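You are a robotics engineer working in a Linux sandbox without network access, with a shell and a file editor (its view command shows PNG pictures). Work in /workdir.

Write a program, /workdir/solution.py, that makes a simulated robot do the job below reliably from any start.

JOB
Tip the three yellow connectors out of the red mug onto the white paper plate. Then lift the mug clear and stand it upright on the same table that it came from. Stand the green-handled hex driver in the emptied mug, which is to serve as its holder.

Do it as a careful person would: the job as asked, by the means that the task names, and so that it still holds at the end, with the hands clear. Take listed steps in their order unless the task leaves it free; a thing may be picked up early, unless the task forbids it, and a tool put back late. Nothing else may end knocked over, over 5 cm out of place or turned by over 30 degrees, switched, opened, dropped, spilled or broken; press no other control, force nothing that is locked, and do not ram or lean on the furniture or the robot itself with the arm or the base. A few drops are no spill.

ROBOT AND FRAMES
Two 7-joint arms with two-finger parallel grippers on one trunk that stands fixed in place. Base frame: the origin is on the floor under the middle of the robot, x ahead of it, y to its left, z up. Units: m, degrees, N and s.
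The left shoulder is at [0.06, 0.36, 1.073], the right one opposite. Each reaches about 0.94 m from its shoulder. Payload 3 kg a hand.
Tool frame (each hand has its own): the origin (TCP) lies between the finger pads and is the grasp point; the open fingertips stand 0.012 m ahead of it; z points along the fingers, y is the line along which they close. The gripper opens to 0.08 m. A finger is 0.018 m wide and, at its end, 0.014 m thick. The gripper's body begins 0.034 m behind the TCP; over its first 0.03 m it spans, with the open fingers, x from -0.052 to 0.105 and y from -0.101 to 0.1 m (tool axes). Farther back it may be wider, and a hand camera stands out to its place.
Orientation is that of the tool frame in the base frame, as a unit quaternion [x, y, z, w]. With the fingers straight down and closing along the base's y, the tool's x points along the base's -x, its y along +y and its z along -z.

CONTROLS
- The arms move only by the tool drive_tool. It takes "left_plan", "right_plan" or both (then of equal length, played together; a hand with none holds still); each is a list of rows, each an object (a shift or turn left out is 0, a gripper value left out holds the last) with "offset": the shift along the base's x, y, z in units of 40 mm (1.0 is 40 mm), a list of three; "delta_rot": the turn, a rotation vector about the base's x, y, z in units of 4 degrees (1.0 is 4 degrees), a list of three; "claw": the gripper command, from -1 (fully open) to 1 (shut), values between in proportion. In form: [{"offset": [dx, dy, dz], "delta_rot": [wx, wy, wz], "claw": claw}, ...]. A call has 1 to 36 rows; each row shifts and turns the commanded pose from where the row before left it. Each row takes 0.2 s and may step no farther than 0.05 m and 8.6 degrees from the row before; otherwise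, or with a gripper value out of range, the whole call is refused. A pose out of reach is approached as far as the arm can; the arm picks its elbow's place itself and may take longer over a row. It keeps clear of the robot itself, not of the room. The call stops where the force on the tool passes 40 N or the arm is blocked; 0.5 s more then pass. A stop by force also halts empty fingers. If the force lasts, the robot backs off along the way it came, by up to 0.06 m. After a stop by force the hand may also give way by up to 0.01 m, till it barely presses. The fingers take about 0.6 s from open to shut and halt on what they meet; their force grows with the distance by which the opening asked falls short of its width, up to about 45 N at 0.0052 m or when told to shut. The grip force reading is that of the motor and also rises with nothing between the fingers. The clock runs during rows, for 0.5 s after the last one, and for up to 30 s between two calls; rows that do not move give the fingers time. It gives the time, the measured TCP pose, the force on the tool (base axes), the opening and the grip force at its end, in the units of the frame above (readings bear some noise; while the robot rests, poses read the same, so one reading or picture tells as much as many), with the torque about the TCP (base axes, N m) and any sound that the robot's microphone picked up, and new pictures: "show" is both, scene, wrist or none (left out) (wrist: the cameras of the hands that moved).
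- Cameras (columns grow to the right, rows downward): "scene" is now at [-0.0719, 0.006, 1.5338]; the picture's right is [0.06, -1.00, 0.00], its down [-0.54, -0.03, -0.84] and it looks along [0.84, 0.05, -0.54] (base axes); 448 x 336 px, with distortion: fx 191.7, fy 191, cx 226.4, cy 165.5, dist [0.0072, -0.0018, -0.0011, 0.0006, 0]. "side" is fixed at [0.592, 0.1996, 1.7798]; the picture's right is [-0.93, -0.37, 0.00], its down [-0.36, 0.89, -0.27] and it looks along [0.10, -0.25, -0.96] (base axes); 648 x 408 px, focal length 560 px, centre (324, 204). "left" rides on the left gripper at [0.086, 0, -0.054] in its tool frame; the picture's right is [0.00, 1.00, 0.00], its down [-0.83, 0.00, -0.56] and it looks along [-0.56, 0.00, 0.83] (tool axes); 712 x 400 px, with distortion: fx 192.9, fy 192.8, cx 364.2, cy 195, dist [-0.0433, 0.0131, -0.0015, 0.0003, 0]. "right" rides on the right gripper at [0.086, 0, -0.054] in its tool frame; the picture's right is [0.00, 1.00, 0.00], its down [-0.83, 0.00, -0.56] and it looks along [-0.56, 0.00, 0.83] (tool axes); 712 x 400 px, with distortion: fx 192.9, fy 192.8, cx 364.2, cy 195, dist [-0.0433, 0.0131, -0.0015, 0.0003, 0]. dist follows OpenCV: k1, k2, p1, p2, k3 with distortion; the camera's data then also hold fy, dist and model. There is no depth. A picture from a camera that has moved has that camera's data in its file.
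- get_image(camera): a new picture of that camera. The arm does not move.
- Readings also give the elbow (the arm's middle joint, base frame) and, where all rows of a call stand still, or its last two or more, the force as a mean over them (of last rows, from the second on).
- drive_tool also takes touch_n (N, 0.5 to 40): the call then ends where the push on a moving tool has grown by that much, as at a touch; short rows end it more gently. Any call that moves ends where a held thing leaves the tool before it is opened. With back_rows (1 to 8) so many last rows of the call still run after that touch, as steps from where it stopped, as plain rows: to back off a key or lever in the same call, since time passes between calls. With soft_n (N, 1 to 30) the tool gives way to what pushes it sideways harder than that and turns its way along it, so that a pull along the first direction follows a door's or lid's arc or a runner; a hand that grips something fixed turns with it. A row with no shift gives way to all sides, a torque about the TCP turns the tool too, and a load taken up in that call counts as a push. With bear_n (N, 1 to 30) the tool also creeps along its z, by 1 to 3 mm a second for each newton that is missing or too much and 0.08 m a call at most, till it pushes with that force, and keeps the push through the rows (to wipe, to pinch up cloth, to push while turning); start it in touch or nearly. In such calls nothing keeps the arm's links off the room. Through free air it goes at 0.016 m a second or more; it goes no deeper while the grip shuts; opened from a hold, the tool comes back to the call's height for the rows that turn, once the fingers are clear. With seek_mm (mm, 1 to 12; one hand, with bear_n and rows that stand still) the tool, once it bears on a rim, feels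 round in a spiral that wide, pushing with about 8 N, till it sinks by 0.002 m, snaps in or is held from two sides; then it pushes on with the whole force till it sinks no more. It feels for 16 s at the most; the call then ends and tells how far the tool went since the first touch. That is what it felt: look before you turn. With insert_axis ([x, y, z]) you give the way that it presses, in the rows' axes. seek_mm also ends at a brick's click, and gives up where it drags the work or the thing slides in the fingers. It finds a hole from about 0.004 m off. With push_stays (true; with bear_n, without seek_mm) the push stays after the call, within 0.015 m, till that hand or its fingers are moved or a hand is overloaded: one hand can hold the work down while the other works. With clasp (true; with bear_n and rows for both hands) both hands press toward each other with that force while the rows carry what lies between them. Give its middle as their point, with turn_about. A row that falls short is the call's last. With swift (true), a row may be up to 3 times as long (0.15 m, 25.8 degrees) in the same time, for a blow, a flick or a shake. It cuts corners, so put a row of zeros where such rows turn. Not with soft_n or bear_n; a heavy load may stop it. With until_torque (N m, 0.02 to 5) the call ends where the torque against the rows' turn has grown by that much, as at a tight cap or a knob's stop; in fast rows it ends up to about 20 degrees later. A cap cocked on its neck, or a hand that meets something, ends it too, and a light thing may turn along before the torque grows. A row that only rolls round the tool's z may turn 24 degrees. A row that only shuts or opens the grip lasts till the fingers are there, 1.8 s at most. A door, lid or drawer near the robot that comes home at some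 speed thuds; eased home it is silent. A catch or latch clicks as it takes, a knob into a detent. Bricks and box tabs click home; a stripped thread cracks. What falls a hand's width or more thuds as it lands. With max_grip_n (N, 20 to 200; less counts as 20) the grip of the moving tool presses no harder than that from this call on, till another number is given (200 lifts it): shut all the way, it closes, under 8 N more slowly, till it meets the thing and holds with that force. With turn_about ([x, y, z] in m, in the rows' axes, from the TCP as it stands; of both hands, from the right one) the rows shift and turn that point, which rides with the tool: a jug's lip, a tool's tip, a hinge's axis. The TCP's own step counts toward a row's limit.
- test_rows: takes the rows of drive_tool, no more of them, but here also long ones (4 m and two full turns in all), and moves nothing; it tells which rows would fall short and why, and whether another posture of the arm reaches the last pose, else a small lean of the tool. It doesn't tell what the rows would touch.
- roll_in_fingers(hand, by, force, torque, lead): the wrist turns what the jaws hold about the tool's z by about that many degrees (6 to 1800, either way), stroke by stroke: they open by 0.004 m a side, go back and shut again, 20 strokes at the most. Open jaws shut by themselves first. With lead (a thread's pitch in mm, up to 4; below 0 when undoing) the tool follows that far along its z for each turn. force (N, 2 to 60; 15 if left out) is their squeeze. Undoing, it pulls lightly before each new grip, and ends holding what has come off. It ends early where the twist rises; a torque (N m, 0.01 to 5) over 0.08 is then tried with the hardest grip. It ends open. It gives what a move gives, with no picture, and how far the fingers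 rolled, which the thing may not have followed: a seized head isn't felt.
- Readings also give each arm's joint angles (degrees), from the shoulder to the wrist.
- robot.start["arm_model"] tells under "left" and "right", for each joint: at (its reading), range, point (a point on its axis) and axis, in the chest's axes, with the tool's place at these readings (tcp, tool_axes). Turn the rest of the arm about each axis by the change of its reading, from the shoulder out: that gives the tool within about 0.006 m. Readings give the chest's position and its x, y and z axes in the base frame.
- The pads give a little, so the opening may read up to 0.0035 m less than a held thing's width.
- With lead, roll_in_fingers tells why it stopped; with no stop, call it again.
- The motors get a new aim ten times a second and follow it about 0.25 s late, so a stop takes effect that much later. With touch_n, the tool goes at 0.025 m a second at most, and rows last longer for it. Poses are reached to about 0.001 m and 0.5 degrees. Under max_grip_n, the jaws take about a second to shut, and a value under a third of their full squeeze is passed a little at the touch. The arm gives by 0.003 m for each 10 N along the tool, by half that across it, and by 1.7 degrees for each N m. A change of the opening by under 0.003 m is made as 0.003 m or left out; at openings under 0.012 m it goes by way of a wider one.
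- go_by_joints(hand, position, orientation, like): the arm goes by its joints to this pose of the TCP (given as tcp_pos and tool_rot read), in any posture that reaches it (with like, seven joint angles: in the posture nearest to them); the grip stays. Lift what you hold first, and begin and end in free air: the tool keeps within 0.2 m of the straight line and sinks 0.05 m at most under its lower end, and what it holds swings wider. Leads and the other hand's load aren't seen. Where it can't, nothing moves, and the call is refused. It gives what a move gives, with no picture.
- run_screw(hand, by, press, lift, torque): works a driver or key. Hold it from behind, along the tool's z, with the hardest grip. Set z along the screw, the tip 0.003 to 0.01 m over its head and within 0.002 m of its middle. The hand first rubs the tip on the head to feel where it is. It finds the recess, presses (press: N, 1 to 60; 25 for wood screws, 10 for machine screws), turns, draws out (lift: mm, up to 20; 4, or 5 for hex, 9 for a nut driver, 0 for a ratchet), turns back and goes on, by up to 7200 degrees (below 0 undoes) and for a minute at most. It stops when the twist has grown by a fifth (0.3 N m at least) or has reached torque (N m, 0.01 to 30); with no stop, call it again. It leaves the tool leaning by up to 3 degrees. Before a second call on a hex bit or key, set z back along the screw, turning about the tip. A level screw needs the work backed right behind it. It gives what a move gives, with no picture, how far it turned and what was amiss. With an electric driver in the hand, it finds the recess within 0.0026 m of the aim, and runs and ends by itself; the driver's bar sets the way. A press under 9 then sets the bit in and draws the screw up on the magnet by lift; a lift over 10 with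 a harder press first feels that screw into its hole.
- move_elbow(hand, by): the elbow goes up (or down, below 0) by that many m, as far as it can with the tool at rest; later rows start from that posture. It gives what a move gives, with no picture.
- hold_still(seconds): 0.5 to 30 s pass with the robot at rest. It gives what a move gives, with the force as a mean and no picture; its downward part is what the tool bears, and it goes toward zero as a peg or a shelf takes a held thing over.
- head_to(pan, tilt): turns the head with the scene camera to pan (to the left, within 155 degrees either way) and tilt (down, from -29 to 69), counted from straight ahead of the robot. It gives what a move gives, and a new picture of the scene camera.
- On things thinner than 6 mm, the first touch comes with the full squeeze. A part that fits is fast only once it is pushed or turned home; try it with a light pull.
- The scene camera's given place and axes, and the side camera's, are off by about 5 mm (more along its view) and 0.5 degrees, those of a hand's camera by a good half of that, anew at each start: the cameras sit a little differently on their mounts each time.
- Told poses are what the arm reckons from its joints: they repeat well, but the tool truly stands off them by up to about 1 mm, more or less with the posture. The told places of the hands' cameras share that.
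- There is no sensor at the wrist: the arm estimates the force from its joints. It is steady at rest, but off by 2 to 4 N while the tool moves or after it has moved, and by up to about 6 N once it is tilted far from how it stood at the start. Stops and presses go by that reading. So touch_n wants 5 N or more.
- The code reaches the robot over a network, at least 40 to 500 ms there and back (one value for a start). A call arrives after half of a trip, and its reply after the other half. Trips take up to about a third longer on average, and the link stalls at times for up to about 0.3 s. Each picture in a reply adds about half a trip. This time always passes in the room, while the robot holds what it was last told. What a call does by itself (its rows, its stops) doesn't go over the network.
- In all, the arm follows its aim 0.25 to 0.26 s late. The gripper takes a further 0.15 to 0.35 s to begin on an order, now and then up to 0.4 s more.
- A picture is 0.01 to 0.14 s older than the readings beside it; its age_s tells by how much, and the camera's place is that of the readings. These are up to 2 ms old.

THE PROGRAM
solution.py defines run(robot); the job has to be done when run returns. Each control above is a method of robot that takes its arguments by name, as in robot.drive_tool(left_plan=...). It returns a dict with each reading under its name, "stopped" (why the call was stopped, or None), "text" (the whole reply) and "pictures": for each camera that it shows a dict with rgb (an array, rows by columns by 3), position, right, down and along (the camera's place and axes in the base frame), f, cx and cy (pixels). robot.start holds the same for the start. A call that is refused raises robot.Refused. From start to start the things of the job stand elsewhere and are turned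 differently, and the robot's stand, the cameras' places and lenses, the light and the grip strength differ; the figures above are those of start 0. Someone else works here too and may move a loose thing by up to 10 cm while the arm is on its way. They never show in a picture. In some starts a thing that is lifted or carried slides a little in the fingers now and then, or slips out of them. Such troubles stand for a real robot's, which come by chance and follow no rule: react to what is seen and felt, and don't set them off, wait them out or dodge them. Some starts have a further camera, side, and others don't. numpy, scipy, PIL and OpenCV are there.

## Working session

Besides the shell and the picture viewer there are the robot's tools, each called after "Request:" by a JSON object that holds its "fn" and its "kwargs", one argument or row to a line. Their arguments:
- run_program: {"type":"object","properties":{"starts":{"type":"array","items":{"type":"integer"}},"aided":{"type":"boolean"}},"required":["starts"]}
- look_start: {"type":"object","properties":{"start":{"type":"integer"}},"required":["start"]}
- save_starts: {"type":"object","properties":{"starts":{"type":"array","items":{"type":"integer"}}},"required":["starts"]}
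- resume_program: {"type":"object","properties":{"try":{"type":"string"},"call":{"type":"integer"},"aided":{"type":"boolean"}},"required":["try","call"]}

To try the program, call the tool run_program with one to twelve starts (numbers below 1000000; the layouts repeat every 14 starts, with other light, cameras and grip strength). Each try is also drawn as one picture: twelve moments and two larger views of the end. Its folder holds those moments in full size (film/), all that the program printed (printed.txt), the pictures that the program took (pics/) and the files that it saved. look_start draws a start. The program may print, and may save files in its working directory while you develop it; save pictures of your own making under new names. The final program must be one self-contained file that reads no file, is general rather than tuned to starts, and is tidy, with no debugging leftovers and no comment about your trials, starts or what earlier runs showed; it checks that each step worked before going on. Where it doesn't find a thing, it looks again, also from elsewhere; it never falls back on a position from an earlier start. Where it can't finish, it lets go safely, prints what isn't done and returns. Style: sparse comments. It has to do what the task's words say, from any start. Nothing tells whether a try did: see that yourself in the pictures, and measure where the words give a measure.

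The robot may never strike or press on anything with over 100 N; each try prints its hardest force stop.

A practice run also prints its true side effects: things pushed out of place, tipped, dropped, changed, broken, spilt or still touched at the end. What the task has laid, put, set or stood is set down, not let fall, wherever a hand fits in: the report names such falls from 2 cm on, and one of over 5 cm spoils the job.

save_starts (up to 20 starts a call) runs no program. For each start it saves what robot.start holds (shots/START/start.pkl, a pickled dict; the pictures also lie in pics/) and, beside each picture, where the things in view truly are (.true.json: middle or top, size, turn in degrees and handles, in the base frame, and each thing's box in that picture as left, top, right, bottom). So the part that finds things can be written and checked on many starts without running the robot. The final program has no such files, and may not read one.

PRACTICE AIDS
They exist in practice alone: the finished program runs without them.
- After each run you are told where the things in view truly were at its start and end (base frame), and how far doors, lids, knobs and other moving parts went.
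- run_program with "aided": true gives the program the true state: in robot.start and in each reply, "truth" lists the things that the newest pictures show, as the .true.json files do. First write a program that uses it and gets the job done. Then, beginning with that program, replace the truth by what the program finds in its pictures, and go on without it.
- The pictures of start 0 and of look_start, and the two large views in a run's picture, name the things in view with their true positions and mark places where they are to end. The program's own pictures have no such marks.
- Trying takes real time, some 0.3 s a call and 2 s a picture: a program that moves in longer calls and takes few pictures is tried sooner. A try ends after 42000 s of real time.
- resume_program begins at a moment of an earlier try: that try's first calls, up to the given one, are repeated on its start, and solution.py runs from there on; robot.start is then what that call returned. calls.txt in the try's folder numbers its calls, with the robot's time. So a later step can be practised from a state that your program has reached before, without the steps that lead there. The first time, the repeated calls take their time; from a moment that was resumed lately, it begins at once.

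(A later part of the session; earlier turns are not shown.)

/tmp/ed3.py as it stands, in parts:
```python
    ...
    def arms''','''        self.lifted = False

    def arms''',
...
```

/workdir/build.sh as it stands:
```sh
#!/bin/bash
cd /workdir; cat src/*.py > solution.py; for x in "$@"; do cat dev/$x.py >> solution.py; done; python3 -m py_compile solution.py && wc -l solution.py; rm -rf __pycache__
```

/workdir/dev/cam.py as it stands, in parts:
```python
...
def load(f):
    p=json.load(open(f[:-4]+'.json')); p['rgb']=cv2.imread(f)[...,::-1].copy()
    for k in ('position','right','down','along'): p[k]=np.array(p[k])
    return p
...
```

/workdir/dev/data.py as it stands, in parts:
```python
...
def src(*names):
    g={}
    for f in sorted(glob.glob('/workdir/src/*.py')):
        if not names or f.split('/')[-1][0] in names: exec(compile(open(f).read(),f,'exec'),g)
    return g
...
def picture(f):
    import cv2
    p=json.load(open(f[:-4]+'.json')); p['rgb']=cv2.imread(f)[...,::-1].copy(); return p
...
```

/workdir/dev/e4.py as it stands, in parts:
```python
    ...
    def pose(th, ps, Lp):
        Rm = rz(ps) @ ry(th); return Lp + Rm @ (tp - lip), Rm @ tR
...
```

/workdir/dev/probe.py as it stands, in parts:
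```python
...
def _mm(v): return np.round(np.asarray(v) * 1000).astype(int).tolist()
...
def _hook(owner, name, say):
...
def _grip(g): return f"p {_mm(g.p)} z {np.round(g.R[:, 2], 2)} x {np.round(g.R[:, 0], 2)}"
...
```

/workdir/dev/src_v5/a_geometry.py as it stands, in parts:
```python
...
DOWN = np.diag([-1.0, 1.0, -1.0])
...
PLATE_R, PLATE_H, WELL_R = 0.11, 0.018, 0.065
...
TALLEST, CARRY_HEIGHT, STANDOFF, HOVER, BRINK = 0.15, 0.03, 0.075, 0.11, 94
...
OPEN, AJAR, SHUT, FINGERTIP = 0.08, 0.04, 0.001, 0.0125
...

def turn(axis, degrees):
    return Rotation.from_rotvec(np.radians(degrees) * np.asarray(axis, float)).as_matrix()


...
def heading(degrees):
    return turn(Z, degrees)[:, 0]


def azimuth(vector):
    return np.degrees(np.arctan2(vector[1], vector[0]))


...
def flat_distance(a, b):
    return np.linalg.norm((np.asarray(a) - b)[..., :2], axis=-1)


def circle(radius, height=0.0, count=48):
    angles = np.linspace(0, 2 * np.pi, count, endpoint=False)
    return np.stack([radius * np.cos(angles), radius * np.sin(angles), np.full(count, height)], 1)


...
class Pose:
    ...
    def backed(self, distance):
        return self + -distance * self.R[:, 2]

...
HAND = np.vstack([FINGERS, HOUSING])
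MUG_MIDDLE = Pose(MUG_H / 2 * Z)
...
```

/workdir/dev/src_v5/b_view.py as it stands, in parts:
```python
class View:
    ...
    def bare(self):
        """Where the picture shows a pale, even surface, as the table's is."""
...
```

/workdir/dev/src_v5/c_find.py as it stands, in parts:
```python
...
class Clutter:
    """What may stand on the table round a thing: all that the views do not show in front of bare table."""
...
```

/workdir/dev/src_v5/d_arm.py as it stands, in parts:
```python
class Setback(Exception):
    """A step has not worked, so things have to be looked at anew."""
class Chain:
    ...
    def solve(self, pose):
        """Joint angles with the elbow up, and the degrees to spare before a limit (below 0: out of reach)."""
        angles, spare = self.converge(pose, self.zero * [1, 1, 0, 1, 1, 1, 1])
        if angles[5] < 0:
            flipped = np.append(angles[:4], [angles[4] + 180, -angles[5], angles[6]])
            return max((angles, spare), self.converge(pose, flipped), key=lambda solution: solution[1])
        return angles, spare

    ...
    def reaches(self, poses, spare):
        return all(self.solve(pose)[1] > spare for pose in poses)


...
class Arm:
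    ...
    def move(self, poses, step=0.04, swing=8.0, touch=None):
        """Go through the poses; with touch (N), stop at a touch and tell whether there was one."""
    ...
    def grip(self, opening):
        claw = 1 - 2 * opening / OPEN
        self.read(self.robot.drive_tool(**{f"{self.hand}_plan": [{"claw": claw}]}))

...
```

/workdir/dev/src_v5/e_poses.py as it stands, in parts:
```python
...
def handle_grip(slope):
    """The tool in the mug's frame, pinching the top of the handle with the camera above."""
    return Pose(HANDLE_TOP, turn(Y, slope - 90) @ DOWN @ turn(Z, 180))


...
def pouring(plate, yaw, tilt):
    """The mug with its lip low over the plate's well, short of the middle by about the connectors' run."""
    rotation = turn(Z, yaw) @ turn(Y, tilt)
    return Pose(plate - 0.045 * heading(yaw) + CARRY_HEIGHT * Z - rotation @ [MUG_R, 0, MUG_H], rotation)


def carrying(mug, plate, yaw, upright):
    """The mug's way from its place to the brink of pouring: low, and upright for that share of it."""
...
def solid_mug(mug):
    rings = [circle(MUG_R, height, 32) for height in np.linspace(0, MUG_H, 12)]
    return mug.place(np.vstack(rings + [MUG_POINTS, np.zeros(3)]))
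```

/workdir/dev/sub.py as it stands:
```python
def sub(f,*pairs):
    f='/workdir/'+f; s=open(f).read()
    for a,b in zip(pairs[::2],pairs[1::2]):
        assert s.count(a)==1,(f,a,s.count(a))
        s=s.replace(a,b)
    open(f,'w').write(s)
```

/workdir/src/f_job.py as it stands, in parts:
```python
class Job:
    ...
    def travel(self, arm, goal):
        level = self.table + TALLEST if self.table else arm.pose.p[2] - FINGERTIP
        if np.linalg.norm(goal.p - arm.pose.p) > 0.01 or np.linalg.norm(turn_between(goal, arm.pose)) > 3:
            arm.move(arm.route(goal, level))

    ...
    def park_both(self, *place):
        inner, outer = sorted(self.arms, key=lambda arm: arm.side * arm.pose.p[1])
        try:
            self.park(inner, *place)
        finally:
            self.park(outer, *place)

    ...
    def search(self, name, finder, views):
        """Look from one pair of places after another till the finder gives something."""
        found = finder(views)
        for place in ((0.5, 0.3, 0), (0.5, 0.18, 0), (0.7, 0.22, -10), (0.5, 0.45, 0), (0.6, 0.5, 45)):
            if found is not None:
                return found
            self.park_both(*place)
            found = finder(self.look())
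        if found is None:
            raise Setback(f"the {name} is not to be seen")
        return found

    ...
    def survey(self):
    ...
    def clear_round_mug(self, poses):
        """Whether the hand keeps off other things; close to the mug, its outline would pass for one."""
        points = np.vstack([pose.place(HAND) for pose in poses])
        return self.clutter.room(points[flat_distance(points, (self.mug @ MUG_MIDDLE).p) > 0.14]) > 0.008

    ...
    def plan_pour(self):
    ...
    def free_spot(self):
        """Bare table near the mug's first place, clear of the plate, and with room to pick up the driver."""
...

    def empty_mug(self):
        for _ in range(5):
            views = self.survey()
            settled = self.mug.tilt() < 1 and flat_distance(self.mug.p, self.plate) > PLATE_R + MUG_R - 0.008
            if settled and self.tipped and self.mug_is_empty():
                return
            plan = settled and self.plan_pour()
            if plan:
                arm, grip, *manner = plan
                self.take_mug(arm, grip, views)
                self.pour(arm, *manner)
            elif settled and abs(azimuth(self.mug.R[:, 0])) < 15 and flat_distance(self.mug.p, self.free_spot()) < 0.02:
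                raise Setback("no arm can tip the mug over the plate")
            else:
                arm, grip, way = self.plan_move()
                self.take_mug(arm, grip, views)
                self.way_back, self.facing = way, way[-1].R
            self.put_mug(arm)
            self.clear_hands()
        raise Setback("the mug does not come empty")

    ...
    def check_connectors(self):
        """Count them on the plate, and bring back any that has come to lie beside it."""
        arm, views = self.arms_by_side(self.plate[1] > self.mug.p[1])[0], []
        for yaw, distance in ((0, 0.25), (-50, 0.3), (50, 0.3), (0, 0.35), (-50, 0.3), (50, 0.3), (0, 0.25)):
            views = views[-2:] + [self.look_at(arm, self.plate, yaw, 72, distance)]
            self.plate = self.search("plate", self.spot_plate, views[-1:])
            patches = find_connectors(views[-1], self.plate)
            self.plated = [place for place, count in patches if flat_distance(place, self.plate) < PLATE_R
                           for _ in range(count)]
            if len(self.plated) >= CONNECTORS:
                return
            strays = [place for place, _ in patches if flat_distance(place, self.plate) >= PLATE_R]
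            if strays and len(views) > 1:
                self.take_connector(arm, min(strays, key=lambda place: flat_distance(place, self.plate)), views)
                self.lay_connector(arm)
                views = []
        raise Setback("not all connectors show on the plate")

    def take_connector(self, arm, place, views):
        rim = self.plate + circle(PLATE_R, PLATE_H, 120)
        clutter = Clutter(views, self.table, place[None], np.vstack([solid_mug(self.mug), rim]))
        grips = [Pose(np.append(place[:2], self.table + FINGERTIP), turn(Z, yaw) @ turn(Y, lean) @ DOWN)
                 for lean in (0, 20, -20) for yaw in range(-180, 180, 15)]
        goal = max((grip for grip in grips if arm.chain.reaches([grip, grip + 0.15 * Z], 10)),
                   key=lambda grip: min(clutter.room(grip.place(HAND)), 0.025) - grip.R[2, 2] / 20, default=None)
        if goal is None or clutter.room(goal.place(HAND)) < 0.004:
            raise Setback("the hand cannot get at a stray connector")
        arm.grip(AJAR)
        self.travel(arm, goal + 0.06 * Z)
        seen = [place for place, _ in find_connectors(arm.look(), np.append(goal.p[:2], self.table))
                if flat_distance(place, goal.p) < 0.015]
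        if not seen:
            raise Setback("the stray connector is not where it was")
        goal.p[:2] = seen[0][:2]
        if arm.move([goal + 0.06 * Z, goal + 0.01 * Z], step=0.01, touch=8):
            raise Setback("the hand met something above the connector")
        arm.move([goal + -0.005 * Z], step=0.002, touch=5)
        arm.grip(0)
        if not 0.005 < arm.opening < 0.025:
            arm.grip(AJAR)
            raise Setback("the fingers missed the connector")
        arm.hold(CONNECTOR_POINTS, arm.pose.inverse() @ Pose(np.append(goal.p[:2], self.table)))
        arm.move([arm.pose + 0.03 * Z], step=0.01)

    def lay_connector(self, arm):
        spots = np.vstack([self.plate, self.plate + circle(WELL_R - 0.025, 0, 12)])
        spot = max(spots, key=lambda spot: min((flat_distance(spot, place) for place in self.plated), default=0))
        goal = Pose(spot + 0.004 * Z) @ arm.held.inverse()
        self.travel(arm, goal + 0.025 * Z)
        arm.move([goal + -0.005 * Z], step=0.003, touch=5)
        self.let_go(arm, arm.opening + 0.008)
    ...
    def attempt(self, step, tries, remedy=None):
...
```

```bash
cd /workdir; cp -r src dev/src_v6; python3 - <<'E'
import sys; sys.path.insert(0,'dev')
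from sub import sub
sub('src/f_job.py',
'''        """Count them on the plate, and bring back any that has come to lie beside it."""
''','''        """Count them on the plate; bring back any that lies beside it, and level a pile that may hide one."""
''',
'''                views = []
        raise Setback("not all connectors show on the plate")

    def take_connector(self, arm, place, views):
        rim = self.plate + circle(PLATE_R, PLATE_H, 120)
        clutter = Clutter(views, self.table, place[None], np.vstack([solid_mug(self.mug), rim]))
        grips = [Pose(np.append(place[:2], self.table + FINGERTIP), turn(Z, yaw) @ turn(Y, lean) @ DOWN)
                 for lean in (0, 20, -20) for yaw in range(-180, 180, 15)]
        goal = max((grip for grip in grips if arm.chain.reaches([grip, grip + 0.15 * Z], 10)),
                   key=lambda grip: min(clutter.room(grip.place(HAND)), 0.025) - grip.R[2, 2] / 20, default=None)
        if goal is None or clutter.room(goal.place(HAND)) < 0.004:
            raise Setback("the hand cannot get at a stray connector")
        arm.grip(AJAR)
''','''                views = []
        if views:
            for place in np.unique(self.plated, axis=0):
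                self.level_pile(arm, place, views)
        raise Setback("not all connectors show on the plate")

    def reach_down(self, arm, places, views):
        """Poses with the fingertips at these places and the hand turned so as to have the most room."""
        rim = self.plate + circle(PLATE_R, PLATE_H, 120)
        clutter = Clutter(views, self.table, places, np.vstack([solid_mug(self.mug), rim]))

        def room(poses):
            return min(clutter.room(pose.place(HAND)) for pose in poses)

        options = [[Pose(place + FINGERTIP * Z, turn(Z, yaw) @ turn(Y, lean) @ DOWN) for place in places]
                   for lean in (0, 20, -20) for yaw in range(-180, 180, 15)]
        best = max((poses for poses in options if arm.chain.reaches(poses + [poses[0] + 0.15 * Z], 10)),
                   key=lambda poses: min(room(poses), 0.025) - poses[0].R[2, 2] / 20, default=None)
        if best is None or room(best) < 0.004:
            raise Setback("the hand cannot get at a connector")
        return best

    def level_pile(self, arm, place, views):
        """Pass the shut fingers just over the height of a lying connector."""
        half = 0.036 * heading(azimuth(self.plate - place) + 75)
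        start, end = self.reach_down(arm, np.append(place[:2], self.table + 0.0155) + [-half, half], views)
        arm.grip(0)
        self.travel(arm, start + 0.04 * Z)
        arm.move([start, end], step=0.005, touch=8)
        arm.move([arm.pose + 0.04 * Z], step=0.02)

    def take_connector(self, arm, place, views):
        goal, = self.reach_down(arm, np.array([[*place[:2], self.table]]), views)
        arm.grip(AJAR)
''')
E
cat > dev/resume.py <<'E'

# ---- dev: resume at check_connectors ----
import pickle as _pk
def _run(robot):
    st = dict(robot.start); print(sorted(st))
    base = _pk.load(open('/workdir/shots/183/start.pkl', 'rb'))
    for k in base:
        st.setdefault(k, base[k])
    st['pictures'] = {h: robot.get_image(camera=h)['pictures'][h] for h in ('left', 'right')}
    class R:
        start = st
        def __getattr__(s, n): return getattr(robot, n)
    job = Job(R()); job.survey(); job.lifted = job.tipped = True
    print(job.attempt(job.check_connectors, 4, job.recover))
_hook(Job, 'level_pile', lambda a, r: _mm(a[1].pose.p))
_hook(Job, 'reach_down', lambda a, r: _grip(r[0]))
E
./build.sh probe resume
```

```text
1448 solution.py
```

Request:
{"fn": "save_starts", "kwargs": {
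  "starts": [183,186]
}}

```text
shots/183: start.pkl, pics/000_scene.true.json, pics/000_right.true.json, pics/000_left.true.json, pics/000_side.true.json
shots/186: start.pkl, pics/000_scene.true.json, pics/000_right.true.json, pics/000_left.true.json, pics/000_side.true.json
```

Request:
{"fn": "resume_program", "kwargs": {
  "try": "041_start183",
  "call": 49
}}

```text
start 183: the program ran to its end; ended at 142 s after 28 calls; force stops 0; side effects: none; picture: runs/043_start183/film.png
truly, at the start (base frame, m): mug middle [0.642, -0.03, 0.787], turned 180.0 degrees; paper plate middle [0.735, -0.366, 0.749], turned 95.0 degrees; power connector middle [0.646, -0.038, 0.751], turned 0.0 degrees; power connector middle [0.674, -0.038, 0.751], turned 0.0 degrees; power connector middle [0.66, -0.015, 0.751], turned 0.0 degrees; second window-side table top top [0.925, 0.313, 0.74], turned -88.0 degrees; hex driver middle [0.762, 0.095, 0.748], turned 143.0 degrees
truly, at the end (base frame, m): mug middle [0.64, -0.031, 0.787], turned -179.0 degrees; paper plate middle [0.735, -0.366, 0.749], turned 95.0 degrees; power connector middle [0.724, -0.382, 0.749], turned -83.0 degrees; power connector middle [0.724, -0.34, 0.749], turned 109.0 degrees; power connector middle [0.726, -0.357, 0.749], turned 113.0 degrees; second window-side table top top [0.925, 0.313, 0.74], turned -88.0 degrees; hex driver middle [0.762, 0.095, 0.748], turned 143.0 degrees; mobile phone middle [0.965, -0.436, 0.744], turned -50.0 degrees; slim can middle [0.782, 0.466, 0.807], turned 55.0 degrees; tool pouch middle [0.887, -0.077, 0.791], turned 90.0 degrees; paper cup middle [1.024, -0.567, 0.786], turned -24.0 degrees; build sheet middle [1.052, -0.167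, 0.74], its own corners [[0.877, -0.119, 0.74], [0.949, -0.317, 0.74], [1.228, -0.215, 0.741], [1.156, -0.018, 0.74]], 100% lying open; slim can middle [0.876, 0.541, 0.807], turned 13.0 degrees
['arm_model', 'chest axes', 'chest position', 'head pan, tilt', 'left_elbow', 'left_ft_force', 'left_grip_force', 'left_gripper_width', 'left_joint angles', 'left_mean force', 'left_tcp_pos', 'left_tool_rot', 'left_torque', 'pictures', "right joints allow a turn about the tool's z of", 'right_elbow', 'right_ft_force', 'right_grip_force', 'right_gripper_width', 'right_joint angles', 'right_mean force', 'right_tcp_pos', 'right_tool_rot', 'right_torque', 'stopped', 'text', 'time']
Setback: not all connectors show on the plate
True
```

View /workdir/runs/043_start183/film.png

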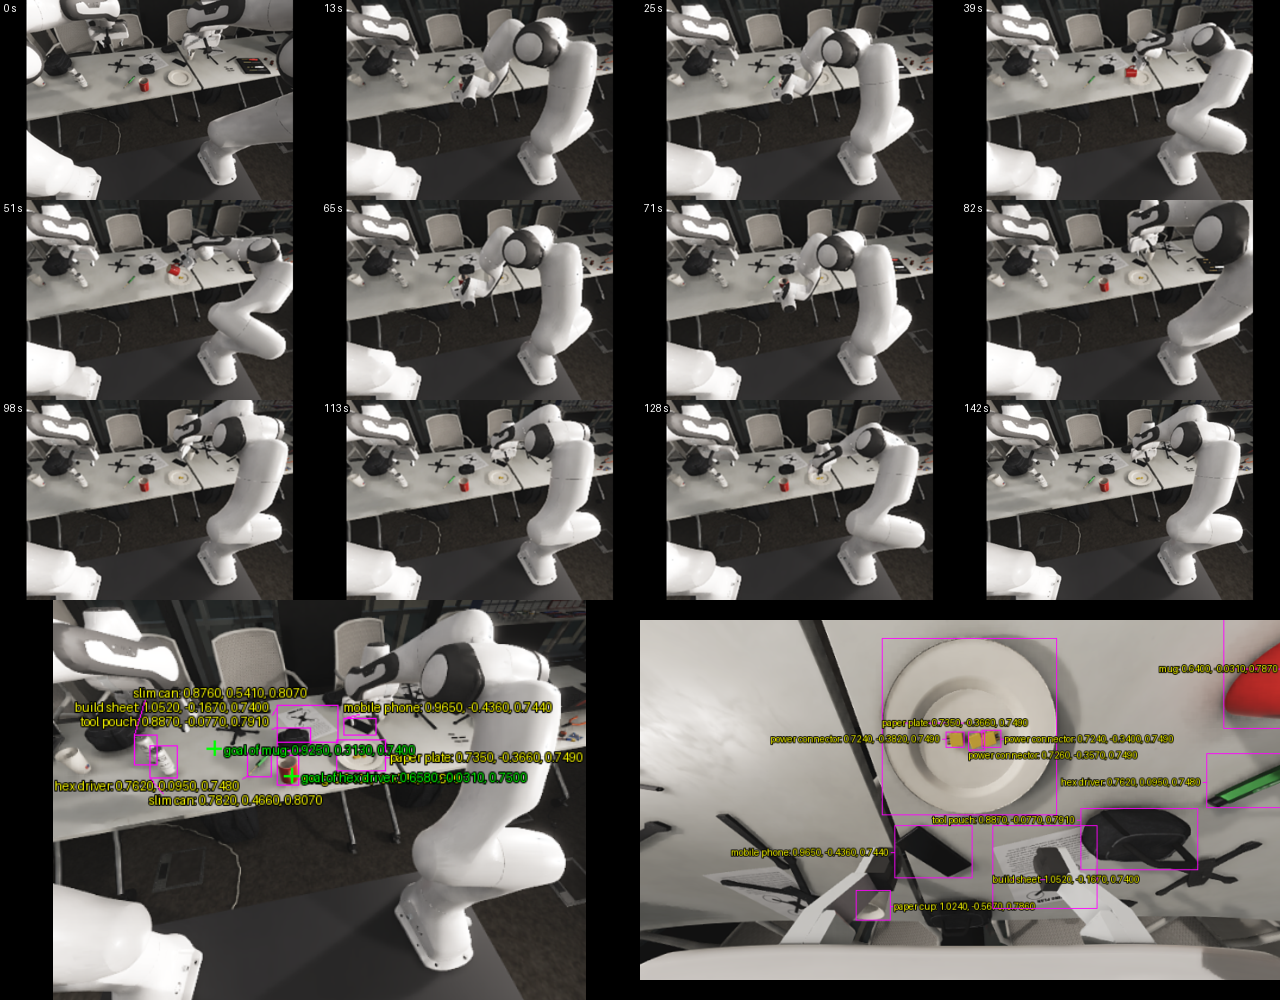

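```bash
cd /workdir; cat runs/043_start183/log.txt; cat dev/data.py
```

```text
84s c4 search_mug ov 0.84 [658, -29, 738] yaw 2 tilt 0 
84s c4 spot_mug [658, -29, 738] yaw 2 tilt 0 
84s c4 find_plate [730, -359, 738] score 0.60 
84s c4 spot_driver [782, 80, 747] yaw 143 tilt -0 
90s c6 find_plate [736, -367, 738] score 0.75 
90s c6 find_connectors [([-8, -6], 2)] true [] 
93s c8 find_plate [734, -365, 738] score 0.75 
93s c8 find_connectors [([-6, -9], 2)] true [] 
98s c10 find_plate [736, -363, 738] score 0.76 
98s c10 find_connectors [([-8, -8], 2)] true [] 
101s c12 find_plate [736, -363, 738] score 0.74 
101s c12 find_connectors [([-8, -10], 2)] true [] 
105s c14 find_plate [734, -365, 738] score 0.76 
105s c14 find_connectors [([-7, -9], 2)] true [] 
110s c16 find_plate [736, -363, 738] score 0.74 
110s c16 find_connectors [([-8, -8], 2)] true [] 
113s c18 find_plate [736, -367, 738] score 0.75 
113s c18 find_connectors [([-8, -5], 2)] true [] 
113s c18 reach_down p [738, -407, 766] z [ 0.  0. -1.] x [1. 0. 0.] 
128s c22 level_pile [717, -338, 805] 
128s c22 check_connectors SETBACK not all connectors show on the plate
128s c23 mug_hooked False tcp [717, -338, 805] [] 
128s c23 unhook done 
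138s c26 clear_hands done 
141s c28 find_plate [736, -367, 738] score 0.75 
141s c28 find_connectors [([-11, 20], 2), ([-11, -14], 1)] true [] 
141s c28 check_connectors done 
141s c28 END
import pickle,json,glob,sys,numpy as np
def src(*names):
    g={}
    for f in sorted(glob.glob('/workdir/src/*.py')):
        if not names or f.split('/')[-1][0] in names: exec(compile(open(f).read(),f,'exec'),g)
    return g
def start(s):
    d=pickle.load(open(f'/workdir/shots/{s}/start.pkl','rb')); th={}
    for f in glob.glob(f'/workdir/shots/{s}/pics/*.true.json'):
        for t in json.load(open(f))['things']: th[t['name']]=t
    return d,th
def picture(f):
    import cv2
    p=json.load(open(f[:-4]+'.json')); p['rgb']=cv2.imread(f)[...,::-1].copy(); return p
def tool_of(p,g):
    from scipy.spatial.transform import Rotation
    A=np.array([p['right'],p['down'],p['along']]); s,c=0.5613,0.8276
    B=np.array([[0,1,0],[-c,0,-s],[-s,0,c]]); R=Rotation.from_matrix(A.T@B).as_matrix()
    return g['Pose'](np.array(p['position'])-R@[0.0865,0,-0.0535],R)
```

```bash
cd /workdir; cat > dev/t_186.py <<'E'
import sys; sys.path.insert(0,'dev')
from data import *
import cv2
g=src(); globals().update(g)
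d,th=start(186)
class R:
    start=d; Refused=Exception
    def get_image(s,camera):
        import glob
        f=[p for p in sorted(glob.glob('runs/041_start186/pics/00[12]_*.png')) if camera in p][0]
        return {'pictures':{camera:picture(f)}}
job=Job(R()); views=job.survey()
print(job.mug.p, job.plate, d['left_tcp_pos'], d['right_tcp_pos'])
arm=job.arms[1]
for slope in (33,42,25):
    grip=handle_grip(slope); reach=[(job.mug@grip).backed(STANDOFF), job.mug@grip]
    way=carrying(job.mug,job.plate,-90,0.5)+[pouring(job.plate,-90,130)]
    print(slope,[round(arm.chain.solve(p)[1]) for p in reach+[m@grip for m in way]], job.clear_round_mug(reach))
    pts=np.vstack([p.place(HAND) for p in reach]); pts=pts[flat_distance(pts,(job.mug@MUG_MIDDLE).p)>0.14]
    dd,i=job.clutter.things.query(pts); k=dd.argmin(); print(dd[k],pts[k],job.clutter.things.data[i[k]])
cv2.imwrite('view/b186.png',np.vstack([np.hstack([(v.rgb.clip(0,1)*255)[...,::-1],np.dstack([v.bare()*255]*3)]) for v in views]).astype(np.uint8))
E
python3 dev/t_186.py
```

```text
[0.66016933 0.01831453 0.73919244] [ 0.66616933 -0.26368547  0.73919244] [0.5523, 0.187, 1.1012] [0.623, -0.232, 1.1283]
33 [50, 47, 49, 60, 61, 63, 61, 67, 66, 65, 63, 58] False
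0.002824210895745802 [0.56445584 0.12441234 0.82066213] [0.56309997 0.12241791 0.81919244]
42 [52, 57, 60, 61, 61, 64, 63, 66, 66, 66, 64, 54] False
0.002482120920093427 [0.55453959 0.12452537 0.81237797] [0.55509997 0.12241791 0.81119244]
25 [46, 41, 43, 56, 61, 61, 58, 66, 67, 65, 62, 61] False
0.0038556120153855 [0.56325444 0.12442604 0.81590469] [0.56309997 0.12241791 0.81919244]
```

View /workdir/runs/041_start186/clutter002.png

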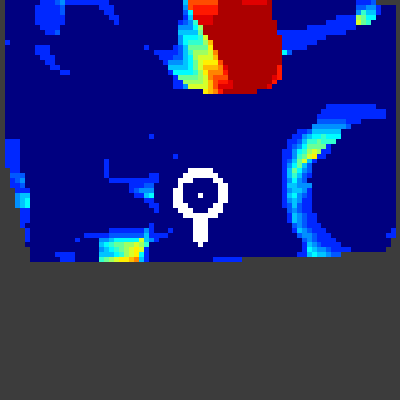

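```bash
cd /workdir; python3 - <<'E'
import sys; sys.path.insert(0,'dev')
from sub import sub
sub('src/f_job.py',
'''        for place in ((0.5, 0.3, 0), (0.5, 0.18, 0), (0.7, 0.22, -10), (0.5, 0.45, 0), (0.6, 0.5, 45)):
            if found is not None:
                return found
            self.park_both(*place)
''','''        for lookout in LOOKOUTS:
            if found is not None:
                return found
            self.park_both(*lookout)
''',
'''    def empty_mug(self):
        for _ in range(5):
''','''    def empty_mug(self):
        for lookout in LOOKOUTS:
''',
'''                raise Setback("no arm can tip the mug over the plate")
''','''                self.park_both(*lookout)  # From elsewhere, a way that seemed blocked may show as free.
                continue
''')
sub('src/a_geometry.py',
'''

def turn(axis, degrees):''','''
# The left hand's x, y and yaw for looking over the table; the right hand mirrors them.
LOOKOUTS = [(0.5, 0.3, 0), (0.5, 0.18, 0), (0.7, 0.22, -10), (0.5, 0.45, 0), (0.6, 0.5, 45)]


def turn(axis, degrees):''')
E
cat > dev/lookouts.py <<'E'

# ---- dev: judge the pour plan from every lookout ----
def _run(robot):
    job = Job(robot)
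    for place in [None] + LOOKOUTS + [()]:
        try:
            if place is not None: job.park_both(*place)
            job.survey(); plan = job.plan_pour()
            print(place, _mm(job.mug.p), round(azimuth(job.mug.R[:, 0])), _mm(job.plate)[:2], bool(plan), _mm(job.free_spot() - job.home)[:2])
        except Setback as e: print(place, e)
E
./build.sh probe lookouts
```

```text
1446 solution.py
```

Request:
{"fn": "run_program", "kwargs": {
  "starts": [186,183,168,176]
}}

```text
start 186: the program ran to its end; ended at 54 s after 40 calls; force stops 0; side effects: none; picture: runs/044_start186/film.png
truly, at the start (base frame, m): mug middle [0.642, 0.02, 0.787], turned 180.0 degrees; paper plate middle [0.669, -0.264, 0.749], turned 69.0 degrees; power connector middle [0.646, 0.012, 0.751], turned 0.0 degrees; power connector middle [0.674, 0.012, 0.751], turned 0.0 degrees; power connector middle [0.66, 0.035, 0.751], turned 0.0 degrees; second window-side table top top [0.925, 0.363, 0.74], turned -88.0 degrees; hex driver middle [0.659, 0.316, 0.748], turned -4.0 degrees
truly, at the end (base frame, m): mug middle [0.642, 0.02, 0.787], turned 180.0 degrees; paper plate middle [0.669, -0.264, 0.749], turned 69.0 degrees; power connector middle [0.646, 0.012, 0.751], turned 0.0 degrees; power connector middle [0.674, 0.012, 0.751], turned 0.0 degrees; power connector middle [0.66, 0.035, 0.751], turned 0.0 degrees; second window-side table top top [0.925, 0.363, 0.74], turned -88.0 degrees; hex driver middle [0.659, 0.316, 0.748], turned -4.0 degrees; slim can middle [0.782, 0.516, 0.807], turned 55.0 degrees
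None [660, 18, 740] 0 [666, -264] False [0, 0]
(0.5, 0.3, 0) [660, 17, 740] 1 [664, -264] True [0, 0]
(0.5, 0.18, 0) [660, 18, 740] 0 [664, -264] True [0, 0]
(0.7, 0.22, -10) [660, 20, 740] 0 [666, -262] True [0, 0]
(0.5, 0.45, 0) [660, 16, 740] 1 [662, -264] True [0, 0]
(0.6, 0.5, 45) [660, 18, 740] 1 [668, -264] True [10, 0]
() [660, 18, 740] 1 [666, -262] True [0, 0]

start 183: the program ran to its end; ended at 57 s after 42 calls; force stops 0; side effects: none; picture: runs/044_start183/film.png
truly, at the start (base frame, m): mug middle [0.642, -0.03, 0.787], turned 180.0 degrees; paper plate middle [0.735, -0.366, 0.749], turned 95.0 degrees; power connector middle [0.646, -0.038, 0.751], turned 0.0 degrees; power connector middle [0.674, -0.038, 0.751], turned 0.0 degrees; power connector middle [0.66, -0.015, 0.751], turned 0.0 degrees; second window-side table top top [0.925, 0.313, 0.74], turned -88.0 degrees; hex driver middle [0.762, 0.095, 0.748], turned 143.0 degrees
truly, at the end (base frame, m): mug middle [0.642, -0.03, 0.787], turned 180.0 degrees; paper plate middle [0.735, -0.366, 0.749], turned 95.0 degrees; power connector middle [0.646, -0.038, 0.751], turned 0.0 degrees; power connector middle [0.66, -0.015, 0.751], turned 0.0 degrees; second window-side table top top [0.925, 0.313, 0.74], turned -88.0 degrees; hex driver middle [0.762, 0.095, 0.748], turned 143.0 degrees; slim can middle [0.782, 0.466, 0.807], turned 55.0 degrees; slim can middle [0.876, 0.541, 0.807], turned 13.0 degrees
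None [659, -30, 738] 1 [733, -364] True [0, 0]
(0.5, 0.3, 0) [659, -30, 738] 1 [733, -364] True [-10, 0]
(0.5, 0.18, 0) [660, -30, 738] 1 [731, -364] True [-10, 0]
(0.7, 0.22, -10) [659, -30, 738] 1 [733, -364] True [0, 0]
(0.5, 0.45, 0) [659, -31, 738] 1 [733, -364] True [0, 0]
(0.6, 0.5, 45) [659, -31, 738] 1 [735, -366] True [-10, 0]
() [660, -29, 738] 0 [733, -362] True [0, 0]

start 168: the program ran to its end; ended at 47 s after 42 calls; force stops 0; side effects: none; picture: runs/044_start168/film.png
truly, at the start (base frame, m): mug middle [0.692, 0.07, 0.787], turned 180.0 degrees; paper plate middle [0.712, -0.14, 0.749], turned -76.0 degrees; power connector middle [0.696, 0.062, 0.751], turned 0.0 degrees; power connector middle [0.724, 0.062, 0.751], turned 0.0 degrees; power connector middle [0.71, 0.085, 0.751], turned 0.0 degrees; second window-side table top top [0.975, 0.413, 0.74], turned -88.0 degrees; hex driver middle [0.811, 0.21, 0.748], turned -59.0 degrees
truly, at the end (base frame, m): mug middle [0.692, 0.07, 0.787], turned 180.0 degrees; paper plate middle [0.712, -0.14, 0.749], turned -76.0 degrees; power connector middle [0.696, 0.062, 0.751], turned 0.0 degrees; power connector middle [0.724, 0.062, 0.751], turned 0.0 degrees; power connector middle [0.71, 0.085, 0.751], turned 0.0 degrees; second window-side table top top [0.975, 0.413, 0.74], turned -88.0 degrees; hex driver middle [0.811, 0.21, 0.748], turned -59.0 degrees; slim can middle [0.832, 0.566, 0.807], turned 55.0 degrees
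None [711, 68, 739] -1 [711, -140] True [0, 0]
(0.5, 0.3, 0) [711, 67, 739] -1 [711, -142] True [0, 0]
(0.5, 0.18, 0) [711, 67, 739] -1 [711, -142] True [0, 0]
(0.7, 0.22, -10) [711, 68, 739] 0 [713, -140] True [0, 0]
(0.5, 0.45, 0) [711, 67, 739] 0 [711, -142] True [0, 0]
(0.6, 0.5, 45) [711, 67, 739] 0 [709, -144] True [10, 0]
() [711, 69, 739] 1 [713, -142] True [0, 0]

start 176: the program ran to its end; ended at 48 s after 41 calls; force stops 0; side effects: none; picture: runs/044_start176/film.png
truly, at the start (base frame, m): mug middle [0.642, 0.02, 0.787], turned 180.0 degrees; paper plate middle [0.674, -0.313, 0.749], turned 176.0 degrees; power connector middle [0.646, 0.012, 0.751], turned 0.0 degrees; power connector middle [0.674, 0.012, 0.751], turned 0.0 degrees; power connector middle [0.66, 0.035, 0.751], turned 0.0 degrees; second window-side table top top [0.925, 0.363, 0.74], turned -88.0 degrees; hex driver middle [0.751, 0.114, 0.748], turned -91.0 degrees
truly, at the end (base frame, m): mug middle [0.642, 0.02, 0.787], turned 180.0 degrees; paper plate middle [0.674, -0.313, 0.749], turned 176.0 degrees; power connector middle [0.646, 0.012, 0.751], turned 0.0 degrees; power connector middle [0.674, 0.012, 0.751], turned 0.0 degrees; power connector middle [0.66, 0.035, 0.751], turned 0.0 degrees; second window-side table top top [0.925, 0.363, 0.74], turned -88.0 degrees; hex driver middle [0.751, 0.114, 0.748], turned -91.0 degrees; slim can middle [0.782, 0.516, 0.807], turned 55.0 degrees
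None [658, 20, 741] 0 [670, -310] True [-10, -10]
(0.5, 0.3, 0) [659, 21, 741] 0 [670, -310] True [-10, -10]
(0.5, 0.18, 0) [658, 20, 741] 0 [670, -310] True [-10, -10]
(0.7, 0.22, -10) [659, 20, 741] 0 [674, -312] True [-10, -10]
(0.5, 0.45, 0) [659, 21, 741] 0 [670, -312] True [-10, -10]
(0.6, 0.5, 45) [659, 20, 741] 0 [670, -310] False [0, -10]
() [659, 20, 741] 0 [672, -310] True [-10, -10]
```

```bash
cd /workdir; ./build.sh probe
```

```text
1436 solution.py
```

Request:
{"fn": "run_program", "kwargs": {
  "starts": [188,189,190,191,192,193,194,195,196,197,198,199]
}}

```text
start 188: the program ran to its end; ended at 160 s after 92 calls; force stops 0; side effects: none; picture: runs/045_start188/film.png
truly, at the start (base frame, m): mug middle [0.642, 0.02, 0.787], turned 180.0 degrees; paper plate middle [0.685, -0.198, 0.749], turned 99.0 degrees; power connector middle [0.646, 0.012, 0.751], turned 0.0 degrees; power connector middle [0.674, 0.012, 0.751], turned 0.0 degrees; power connector middle [0.66, 0.035, 0.751], turned 0.0 degrees; second window-side table top top [0.925, 0.363, 0.74], turned -88.0 degrees; hex driver middle [0.608, 0.324, 0.748], turned -62.0 degrees
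truly, at the end (base frame, m): mug middle [0.64, 0.022, 0.787], turned -180.0 degrees; paper plate middle [0.685, -0.198, 0.749], turned 99.0 degrees; power connector middle [0.709, -0.217, 0.749], turned 107.0 degrees; power connector middle [0.669, -0.217, 0.749], turned 60.0 degrees; power connector middle [0.658, -0.191, 0.753], turned 45.0 degrees; second window-side table top top [0.925, 0.363, 0.74], turned -88.0 degrees; hex driver middle [0.657, 0.007, 0.82], turned 93.0 degrees; tool pouch middle [0.887, -0.027, 0.791], turned 90.0 degrees

start 189: the program ran to its end; ended at 149 s after 92 calls; force stops 0; side effects: none; picture: runs/045_start189/film.png
truly, at the start (base frame, m): mug middle [0.642, 0.02, 0.787], turned 180.0 degrees; paper plate middle [0.68, -0.243, 0.749], turned -83.0 degrees; power connector middle [0.646, 0.012, 0.751], turned 0.0 degrees; power connector middle [0.674, 0.012, 0.751], turned 0.0 degrees; power connector middle [0.66, 0.035, 0.751], turned 0.0 degrees; second window-side table top top [0.925, 0.363, 0.74], turned -88.0 degrees; hex driver middle [0.754, 0.215, 0.748], turned -124.0 degrees
truly, at the end (base frame, m): mug middle [0.642, 0.02, 0.787], turned -178.0 degrees; paper plate middle [0.68, -0.243, 0.749], turned -83.0 degrees; power connector middle [0.674, -0.27, 0.749], turned -116.0 degrees; power connector middle [0.693, -0.247, 0.753], turned 71.0 degrees; power connector middle [0.651, -0.215, 0.749], turned 104.0 degrees; second window-side table top top [0.925, 0.363, 0.74], turned -88.0 degrees; hex driver middle [0.66, 0.006, 0.82], turned 91.0 degrees; tool pouch middle [0.887, -0.027, 0.791], turned 90.0 degrees

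start 190: the program ran to its end; ended at 142 s after 96 calls; force stops 0; side effects: none; picture: runs/045_start190/film.png
truly, at the start (base frame, m): mug middle [0.642, 0.02, 0.787], turned 180.0 degrees; paper plate middle [0.674, -0.313, 0.749], turned 176.0 degrees; power connector middle [0.646, 0.012, 0.751], turned 0.0 degrees; power connector middle [0.674, 0.012, 0.751], turned 0.0 degrees; power connector middle [0.66, 0.035, 0.751], turned 0.0 degrees; second window-side table top top [0.925, 0.363, 0.74], turned -88.0 degrees; hex driver middle [0.751, 0.114, 0.748], turned -91.0 degrees
truly, at the end (base frame, m): mug middle [0.63, 0.009, 0.787], turned -179.0 degrees; paper plate middle [0.674, -0.313, 0.749], turned 176.0 degrees; power connector middle [0.697, -0.312, 0.749], turned 92.0 degrees; power connector middle [0.69, -0.29, 0.749], turned 66.0 degrees; power connector middle [0.64, -0.351, 0.749], turned -9.0 degrees; second window-side table top top [0.925, 0.363, 0.74], turned -88.0 degrees; hex driver middle [0.649, -0.006, 0.82], turned 90.0 degrees; tool pouch middle [0.887, -0.027, 0.791], turned 90.0 degrees

start 191: the program ran to its end; ended at 159 s after 112 calls; force stops 0; side effects: none; picture: runs/045_start191/film.png
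truly, at the start (base frame, m): mug middle [0.642, 0.07, 0.787], turned 180.0 degrees; paper plate middle [0.662, -0.206, 0.749], turned 4.0 degrees; power connector middle [0.646, 0.062, 0.751], turned 0.0 degrees; power connector middle [0.674, 0.062, 0.751], turned 0.0 degrees; power connector middle [0.66, 0.085, 0.751], turned 0.0 degrees; second window-side table top top [0.925, 0.413, 0.74], turned -88.0 degrees; hex driver middle [0.79, 0.397, 0.748], turned 42.0 degrees
truly, at the end (base frame, m): mug middle [0.642, 0.07, 0.787], turned 179.0 degrees; paper plate middle [0.662, -0.206, 0.749], turned 4.0 degrees; power connector middle [0.654, -0.235, 0.753], turned -124.0 degrees; power connector middle [0.664, -0.221, 0.753], turned 123.0 degrees; power connector middle [0.645, -0.196, 0.753], turned 89.0 degrees; second window-side table top top [0.925, 0.413, 0.74], turned -88.0 degrees; hex driver middle [0.659, 0.055, 0.82], turned 89.0 degrees; tool pouch middle [0.887, 0.023, 0.791], turned 90.0 degrees
Setback: the driver is not where it was

start 192: the program ran to its end; ended at 149 s after 94 calls; force stops 0; side effects: none; picture: runs/045_start192/film.png
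truly, at the start (base frame, m): mug middle [0.692, 0.07, 0.787], turned 180.0 degrees; paper plate middle [0.748, -0.133, 0.749], turned 3.0 degrees; power connector middle [0.696, 0.062, 0.751], turned 0.0 degrees; power connector middle [0.724, 0.062, 0.751], turned 0.0 degrees; power connector middle [0.71, 0.085, 0.751], turned 0.0 degrees; second window-side table top top [0.975, 0.413, 0.74], turned -88.0 degrees; hex driver middle [0.84, 0.206, 0.748], turned 13.0 degrees
truly, at the end (base frame, m): mug middle [0.684, 0.061, 0.787], turned -178.0 degrees; paper plate middle [0.748, -0.133, 0.749], turned 3.0 degrees; power connector middle [0.726, -0.141, 0.753], turned -109.0 degrees; power connector middle [0.756, -0.127, 0.753], turned -114.0 degrees; power connector middle [0.738, -0.174, 0.749], turned -17.0 degrees; second window-side table top top [0.975, 0.413, 0.74], turned -88.0 degrees; hex driver middle [0.702, 0.046, 0.82], turned 91.0 degrees; tool pouch middle [0.937, 0.023, 0.791], turned 90.0 degrees

start 193: the program ran to its end; ended at 139 s after 92 calls; force stops 0; side effects: none; picture: runs/045_start193/film.png
truly, at the start (base frame, m): mug middle [0.642, 0.02, 0.787], turned 180.0 degrees; paper plate middle [0.727, -0.301, 0.749], turned -72.0 degrees; power connector middle [0.646, 0.012, 0.751], turned 0.0 degrees; power connector middle [0.674, 0.012, 0.751], turned 0.0 degrees; power connector middle [0.66, 0.035, 0.751], turned 0.0 degrees; second window-side table top top [0.925, 0.363, 0.74], turned -88.0 degrees; hex driver middle [0.831, 0.28, 0.748], turned -100.0 degrees
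truly, at the end (base frame, m): mug middle [0.64, 0.019, 0.787], turned -179.0 degrees; paper plate middle [0.727, -0.301, 0.749], turned -72.0 degrees; power connector middle [0.72, -0.27, 0.753], turned -130.0 degrees; power connector middle [0.725, -0.362, 0.753], turned 75.0 degrees; power connector middle [0.71, -0.302, 0.749], turned 105.0 degrees; second window-side table top top [0.925, 0.363, 0.74], turned -88.0 degrees; hex driver middle [0.657, 0.004, 0.82], turned 92.0 degrees; tool pouch middle [0.887, -0.027, 0.791], turned 90.0 degrees

start 194: the program ran to its end; ended at 140 s after 92 calls; force stops 0; side effects: none; picture: runs/045_start194/film.png
truly, at the start (base frame, m): mug middle [0.642, -0.03, 0.787], turned 180.0 degrees; paper plate middle [0.7, -0.296, 0.749], turned -90.0 degrees; power connector middle [0.646, -0.038, 0.751], turned 0.0 degrees; power connector middle [0.674, -0.038, 0.751], turned 0.0 degrees; power connector middle [0.66, -0.015, 0.751], turned 0.0 degrees; second window-side table top top [0.925, 0.313, 0.74], turned -88.0 degrees; hex driver middle [0.837, 0.125, 0.748], turned 43.0 degrees
truly, at the end (base frame, m): mug middle [0.643, -0.027, 0.787], turned -179.0 degrees; paper plate middle [0.7, -0.296, 0.749], turned -90.0 degrees; power connector middle [0.706, -0.31, 0.749], turned -53.0 degrees; power connector middle [0.699, -0.274, 0.749], turned 90.0 degrees; power connector middle [0.681, -0.313, 0.749], turned 41.0 degrees; second window-side table top top [0.925, 0.313, 0.74], turned -88.0 degrees; hex driver middle [0.66, -0.042, 0.82], turned 93.0 degrees; tool pouch middle [0.887, -0.077, 0.791], turned 90.0 degrees

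start 195: the program ran to its end; ended at 139 s after 92 calls; force stops 0; side effects: none; picture: runs/045_start195/film.png
truly, at the start (base frame, m): mug middle [0.642, 0.02, 0.787], turned 180.0 degrees; paper plate middle [0.678, -0.297, 0.749], turned 165.0 degrees; power connector middle [0.646, 0.012, 0.751], turned 0.0 degrees; power connector middle [0.674, 0.012, 0.751], turned 0.0 degrees; power connector middle [0.66, 0.035, 0.751], turned 0.0 degrees; second window-side table top top [0.925, 0.363, 0.74], turned -88.0 degrees; hex driver middle [0.742, 0.219, 0.748], turned 40.0 degrees
truly, at the end (base frame, m): mug middle [0.64, 0.019, 0.787], turned 179.0 degrees; paper plate middle [0.678, -0.297, 0.749], turned 165.0 degrees; power connector middle [0.694, -0.301, 0.749], turned 101.0 degrees; power connector middle [0.677, -0.302, 0.753], turned 85.0 degrees; power connector middle [0.666, -0.317, 0.749], turned -4.0 degrees; second window-side table top top [0.925, 0.363, 0.74], turned -88.0 degrees; hex driver middle [0.657, 0.004, 0.82], turned 91.0 degrees; tool pouch middle [0.887, -0.027, 0.791], turned 90.0 degrees

start 196: the program ran to its end; ended at 133 s after 92 calls; force stops 0; side effects: none; picture: runs/045_start196/film.png
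truly, at the start (base frame, m): mug middle [0.692, 0.07, 0.787], turned 180.0 degrees; paper plate middle [0.712, -0.14, 0.749], turned -76.0 degrees; power connector middle [0.696, 0.062, 0.751], turned 0.0 degrees; power connector middle [0.724, 0.062, 0.751], turned 0.0 degrees; power connector middle [0.71, 0.085, 0.751], turned 0.0 degrees; second window-side table top top [0.975, 0.413, 0.74], turned -88.0 degrees; hex driver middle [0.811, 0.21, 0.748], turned -59.0 degrees
truly, at the end (base frame, m): mug middle [0.691, 0.074, 0.787], turned 179.0 degrees; paper plate middle [0.712, -0.14, 0.749], turned -76.0 degrees; power connector middle [0.707, -0.162, 0.749], turned -62.0 degrees; power connector middle [0.697, -0.138, 0.749], turned 101.0 degrees; power connector middle [0.737, -0.143, 0.753], turned 98.0 degrees; second window-side table top top [0.975, 0.413, 0.74], turned -88.0 degrees; hex driver middle [0.709, 0.059, 0.82], turned 90.0 degrees; tool pouch middle [0.937, 0.023, 0.791], turned 90.0 degrees

start 197: the program ran to its end; ended at 180 s after 117 calls; force stops 0; side effects: none; picture: runs/045_start197/film.png
truly, at the start (base frame, m): mug middle [0.642, -0.03, 0.787], turned 180.0 degrees; paper plate middle [0.735, -0.366, 0.749], turned 95.0 degrees; power connector middle [0.646, -0.038, 0.751], turned 0.0 degrees; power connector middle [0.674, -0.038, 0.751], turned 0.0 degrees; power connector middle [0.66, -0.015, 0.751], turned 0.0 degrees; second window-side table top top [0.925, 0.313, 0.74], turned -88.0 degrees; hex driver middle [0.762, 0.095, 0.748], turned 143.0 degrees; slim can middle [0.782, 0.466, 0.807], turned 55.0 degrees
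truly, at the end (base frame, m): mug middle [0.641, -0.029, 0.787], turned -179.0 degrees; paper plate middle [0.735, -0.366, 0.749], turned 95.0 degrees; power connector middle [0.69, -0.393, 0.749], turned 52.0 degrees; power connector middle [0.718, -0.363, 0.753], turned 30.0 degrees; power connector middle [0.75, -0.374, 0.749], turned -31.0 degrees; second window-side table top top [0.925, 0.313, 0.74], turned -88.0 degrees; hex driver middle [0.659, -0.044, 0.82], turned 90.0 degrees; tool pouch middle [0.887, -0.077, 0.791], turned 90.0 degrees
Setback: the driver is not where it was

start 198: the program ran to its end; ended at 176 s after 93 calls; force stops 0; side effects: none; picture: runs/045_start198/film.png
truly, at the start (base frame, m): mug middle [0.642, 0.02, 0.787], turned 180.0 degrees; paper plate middle [0.676, -0.209, 0.749], turned 0.0 degrees; power connector middle [0.646, 0.012, 0.751], turned 0.0 degrees; power connector middle [0.674, 0.012, 0.751], turned 0.0 degrees; power connector middle [0.66, 0.035, 0.751], turned 0.0 degrees; second window-side table top top [0.925, 0.363, 0.74], turned -88.0 degrees; hex driver middle [0.818, 0.191, 0.748], turned 125.0 degrees
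truly, at the end (base frame, m): mug middle [0.64, 0.019, 0.787], turned -179.0 degrees; paper plate middle [0.676, -0.209, 0.749], turned 0.0 degrees; power connector middle [0.639, -0.216, 0.753], turned 57.0 degrees; power connector middle [0.69, -0.192, 0.749], turned 45.0 degrees; power connector middle [0.666, -0.203, 0.749], turned 38.0 degrees; second window-side table top top [0.925, 0.363, 0.74], turned -88.0 degrees; hex driver middle [0.658, 0.004, 0.82], turned 91.0 degrees; tool pouch middle [0.887, -0.027, 0.791], turned 90.0 degrees

start 199: the program ran to its end; ended at 168 s after 114 calls; force stops 0; side effects: none; picture: runs/045_start199/film.png
truly, at the start (base frame, m): mug middle [0.642, 0.07, 0.787], turned 180.0 degrees; paper plate middle [0.664, -0.185, 0.749], turned 85.0 degrees; power connector middle [0.646, 0.062, 0.751], turned 0.0 degrees; second window-side table top top [0.925, 0.413, 0.74], turned -88.0 degrees; hex driver middle [0.813, 0.389, 0.748], turned 129.0 degrees
truly, at the end (base frame, m): mug middle [0.643, 0.071, 0.787], turned -175.0 degrees; paper plate middle [0.664, -0.185, 0.749], turned 85.0 degrees; power connector middle [0.627, -0.211, 0.753], turned -54.0 degrees; power connector middle [0.681, -0.162, 0.749], turned 33.0 degrees; power connector middle [0.649, -0.179, 0.749], turned -52.0 degrees; second window-side table top top [0.925, 0.413, 0.74], turned -88.0 degrees; hex driver middle [0.663, 0.057, 0.82], turned 89.0 degrees; tool pouch middle [0.887, 0.023, 0.791], turned 90.0 degrees
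Setback: the driver is not where it was
```

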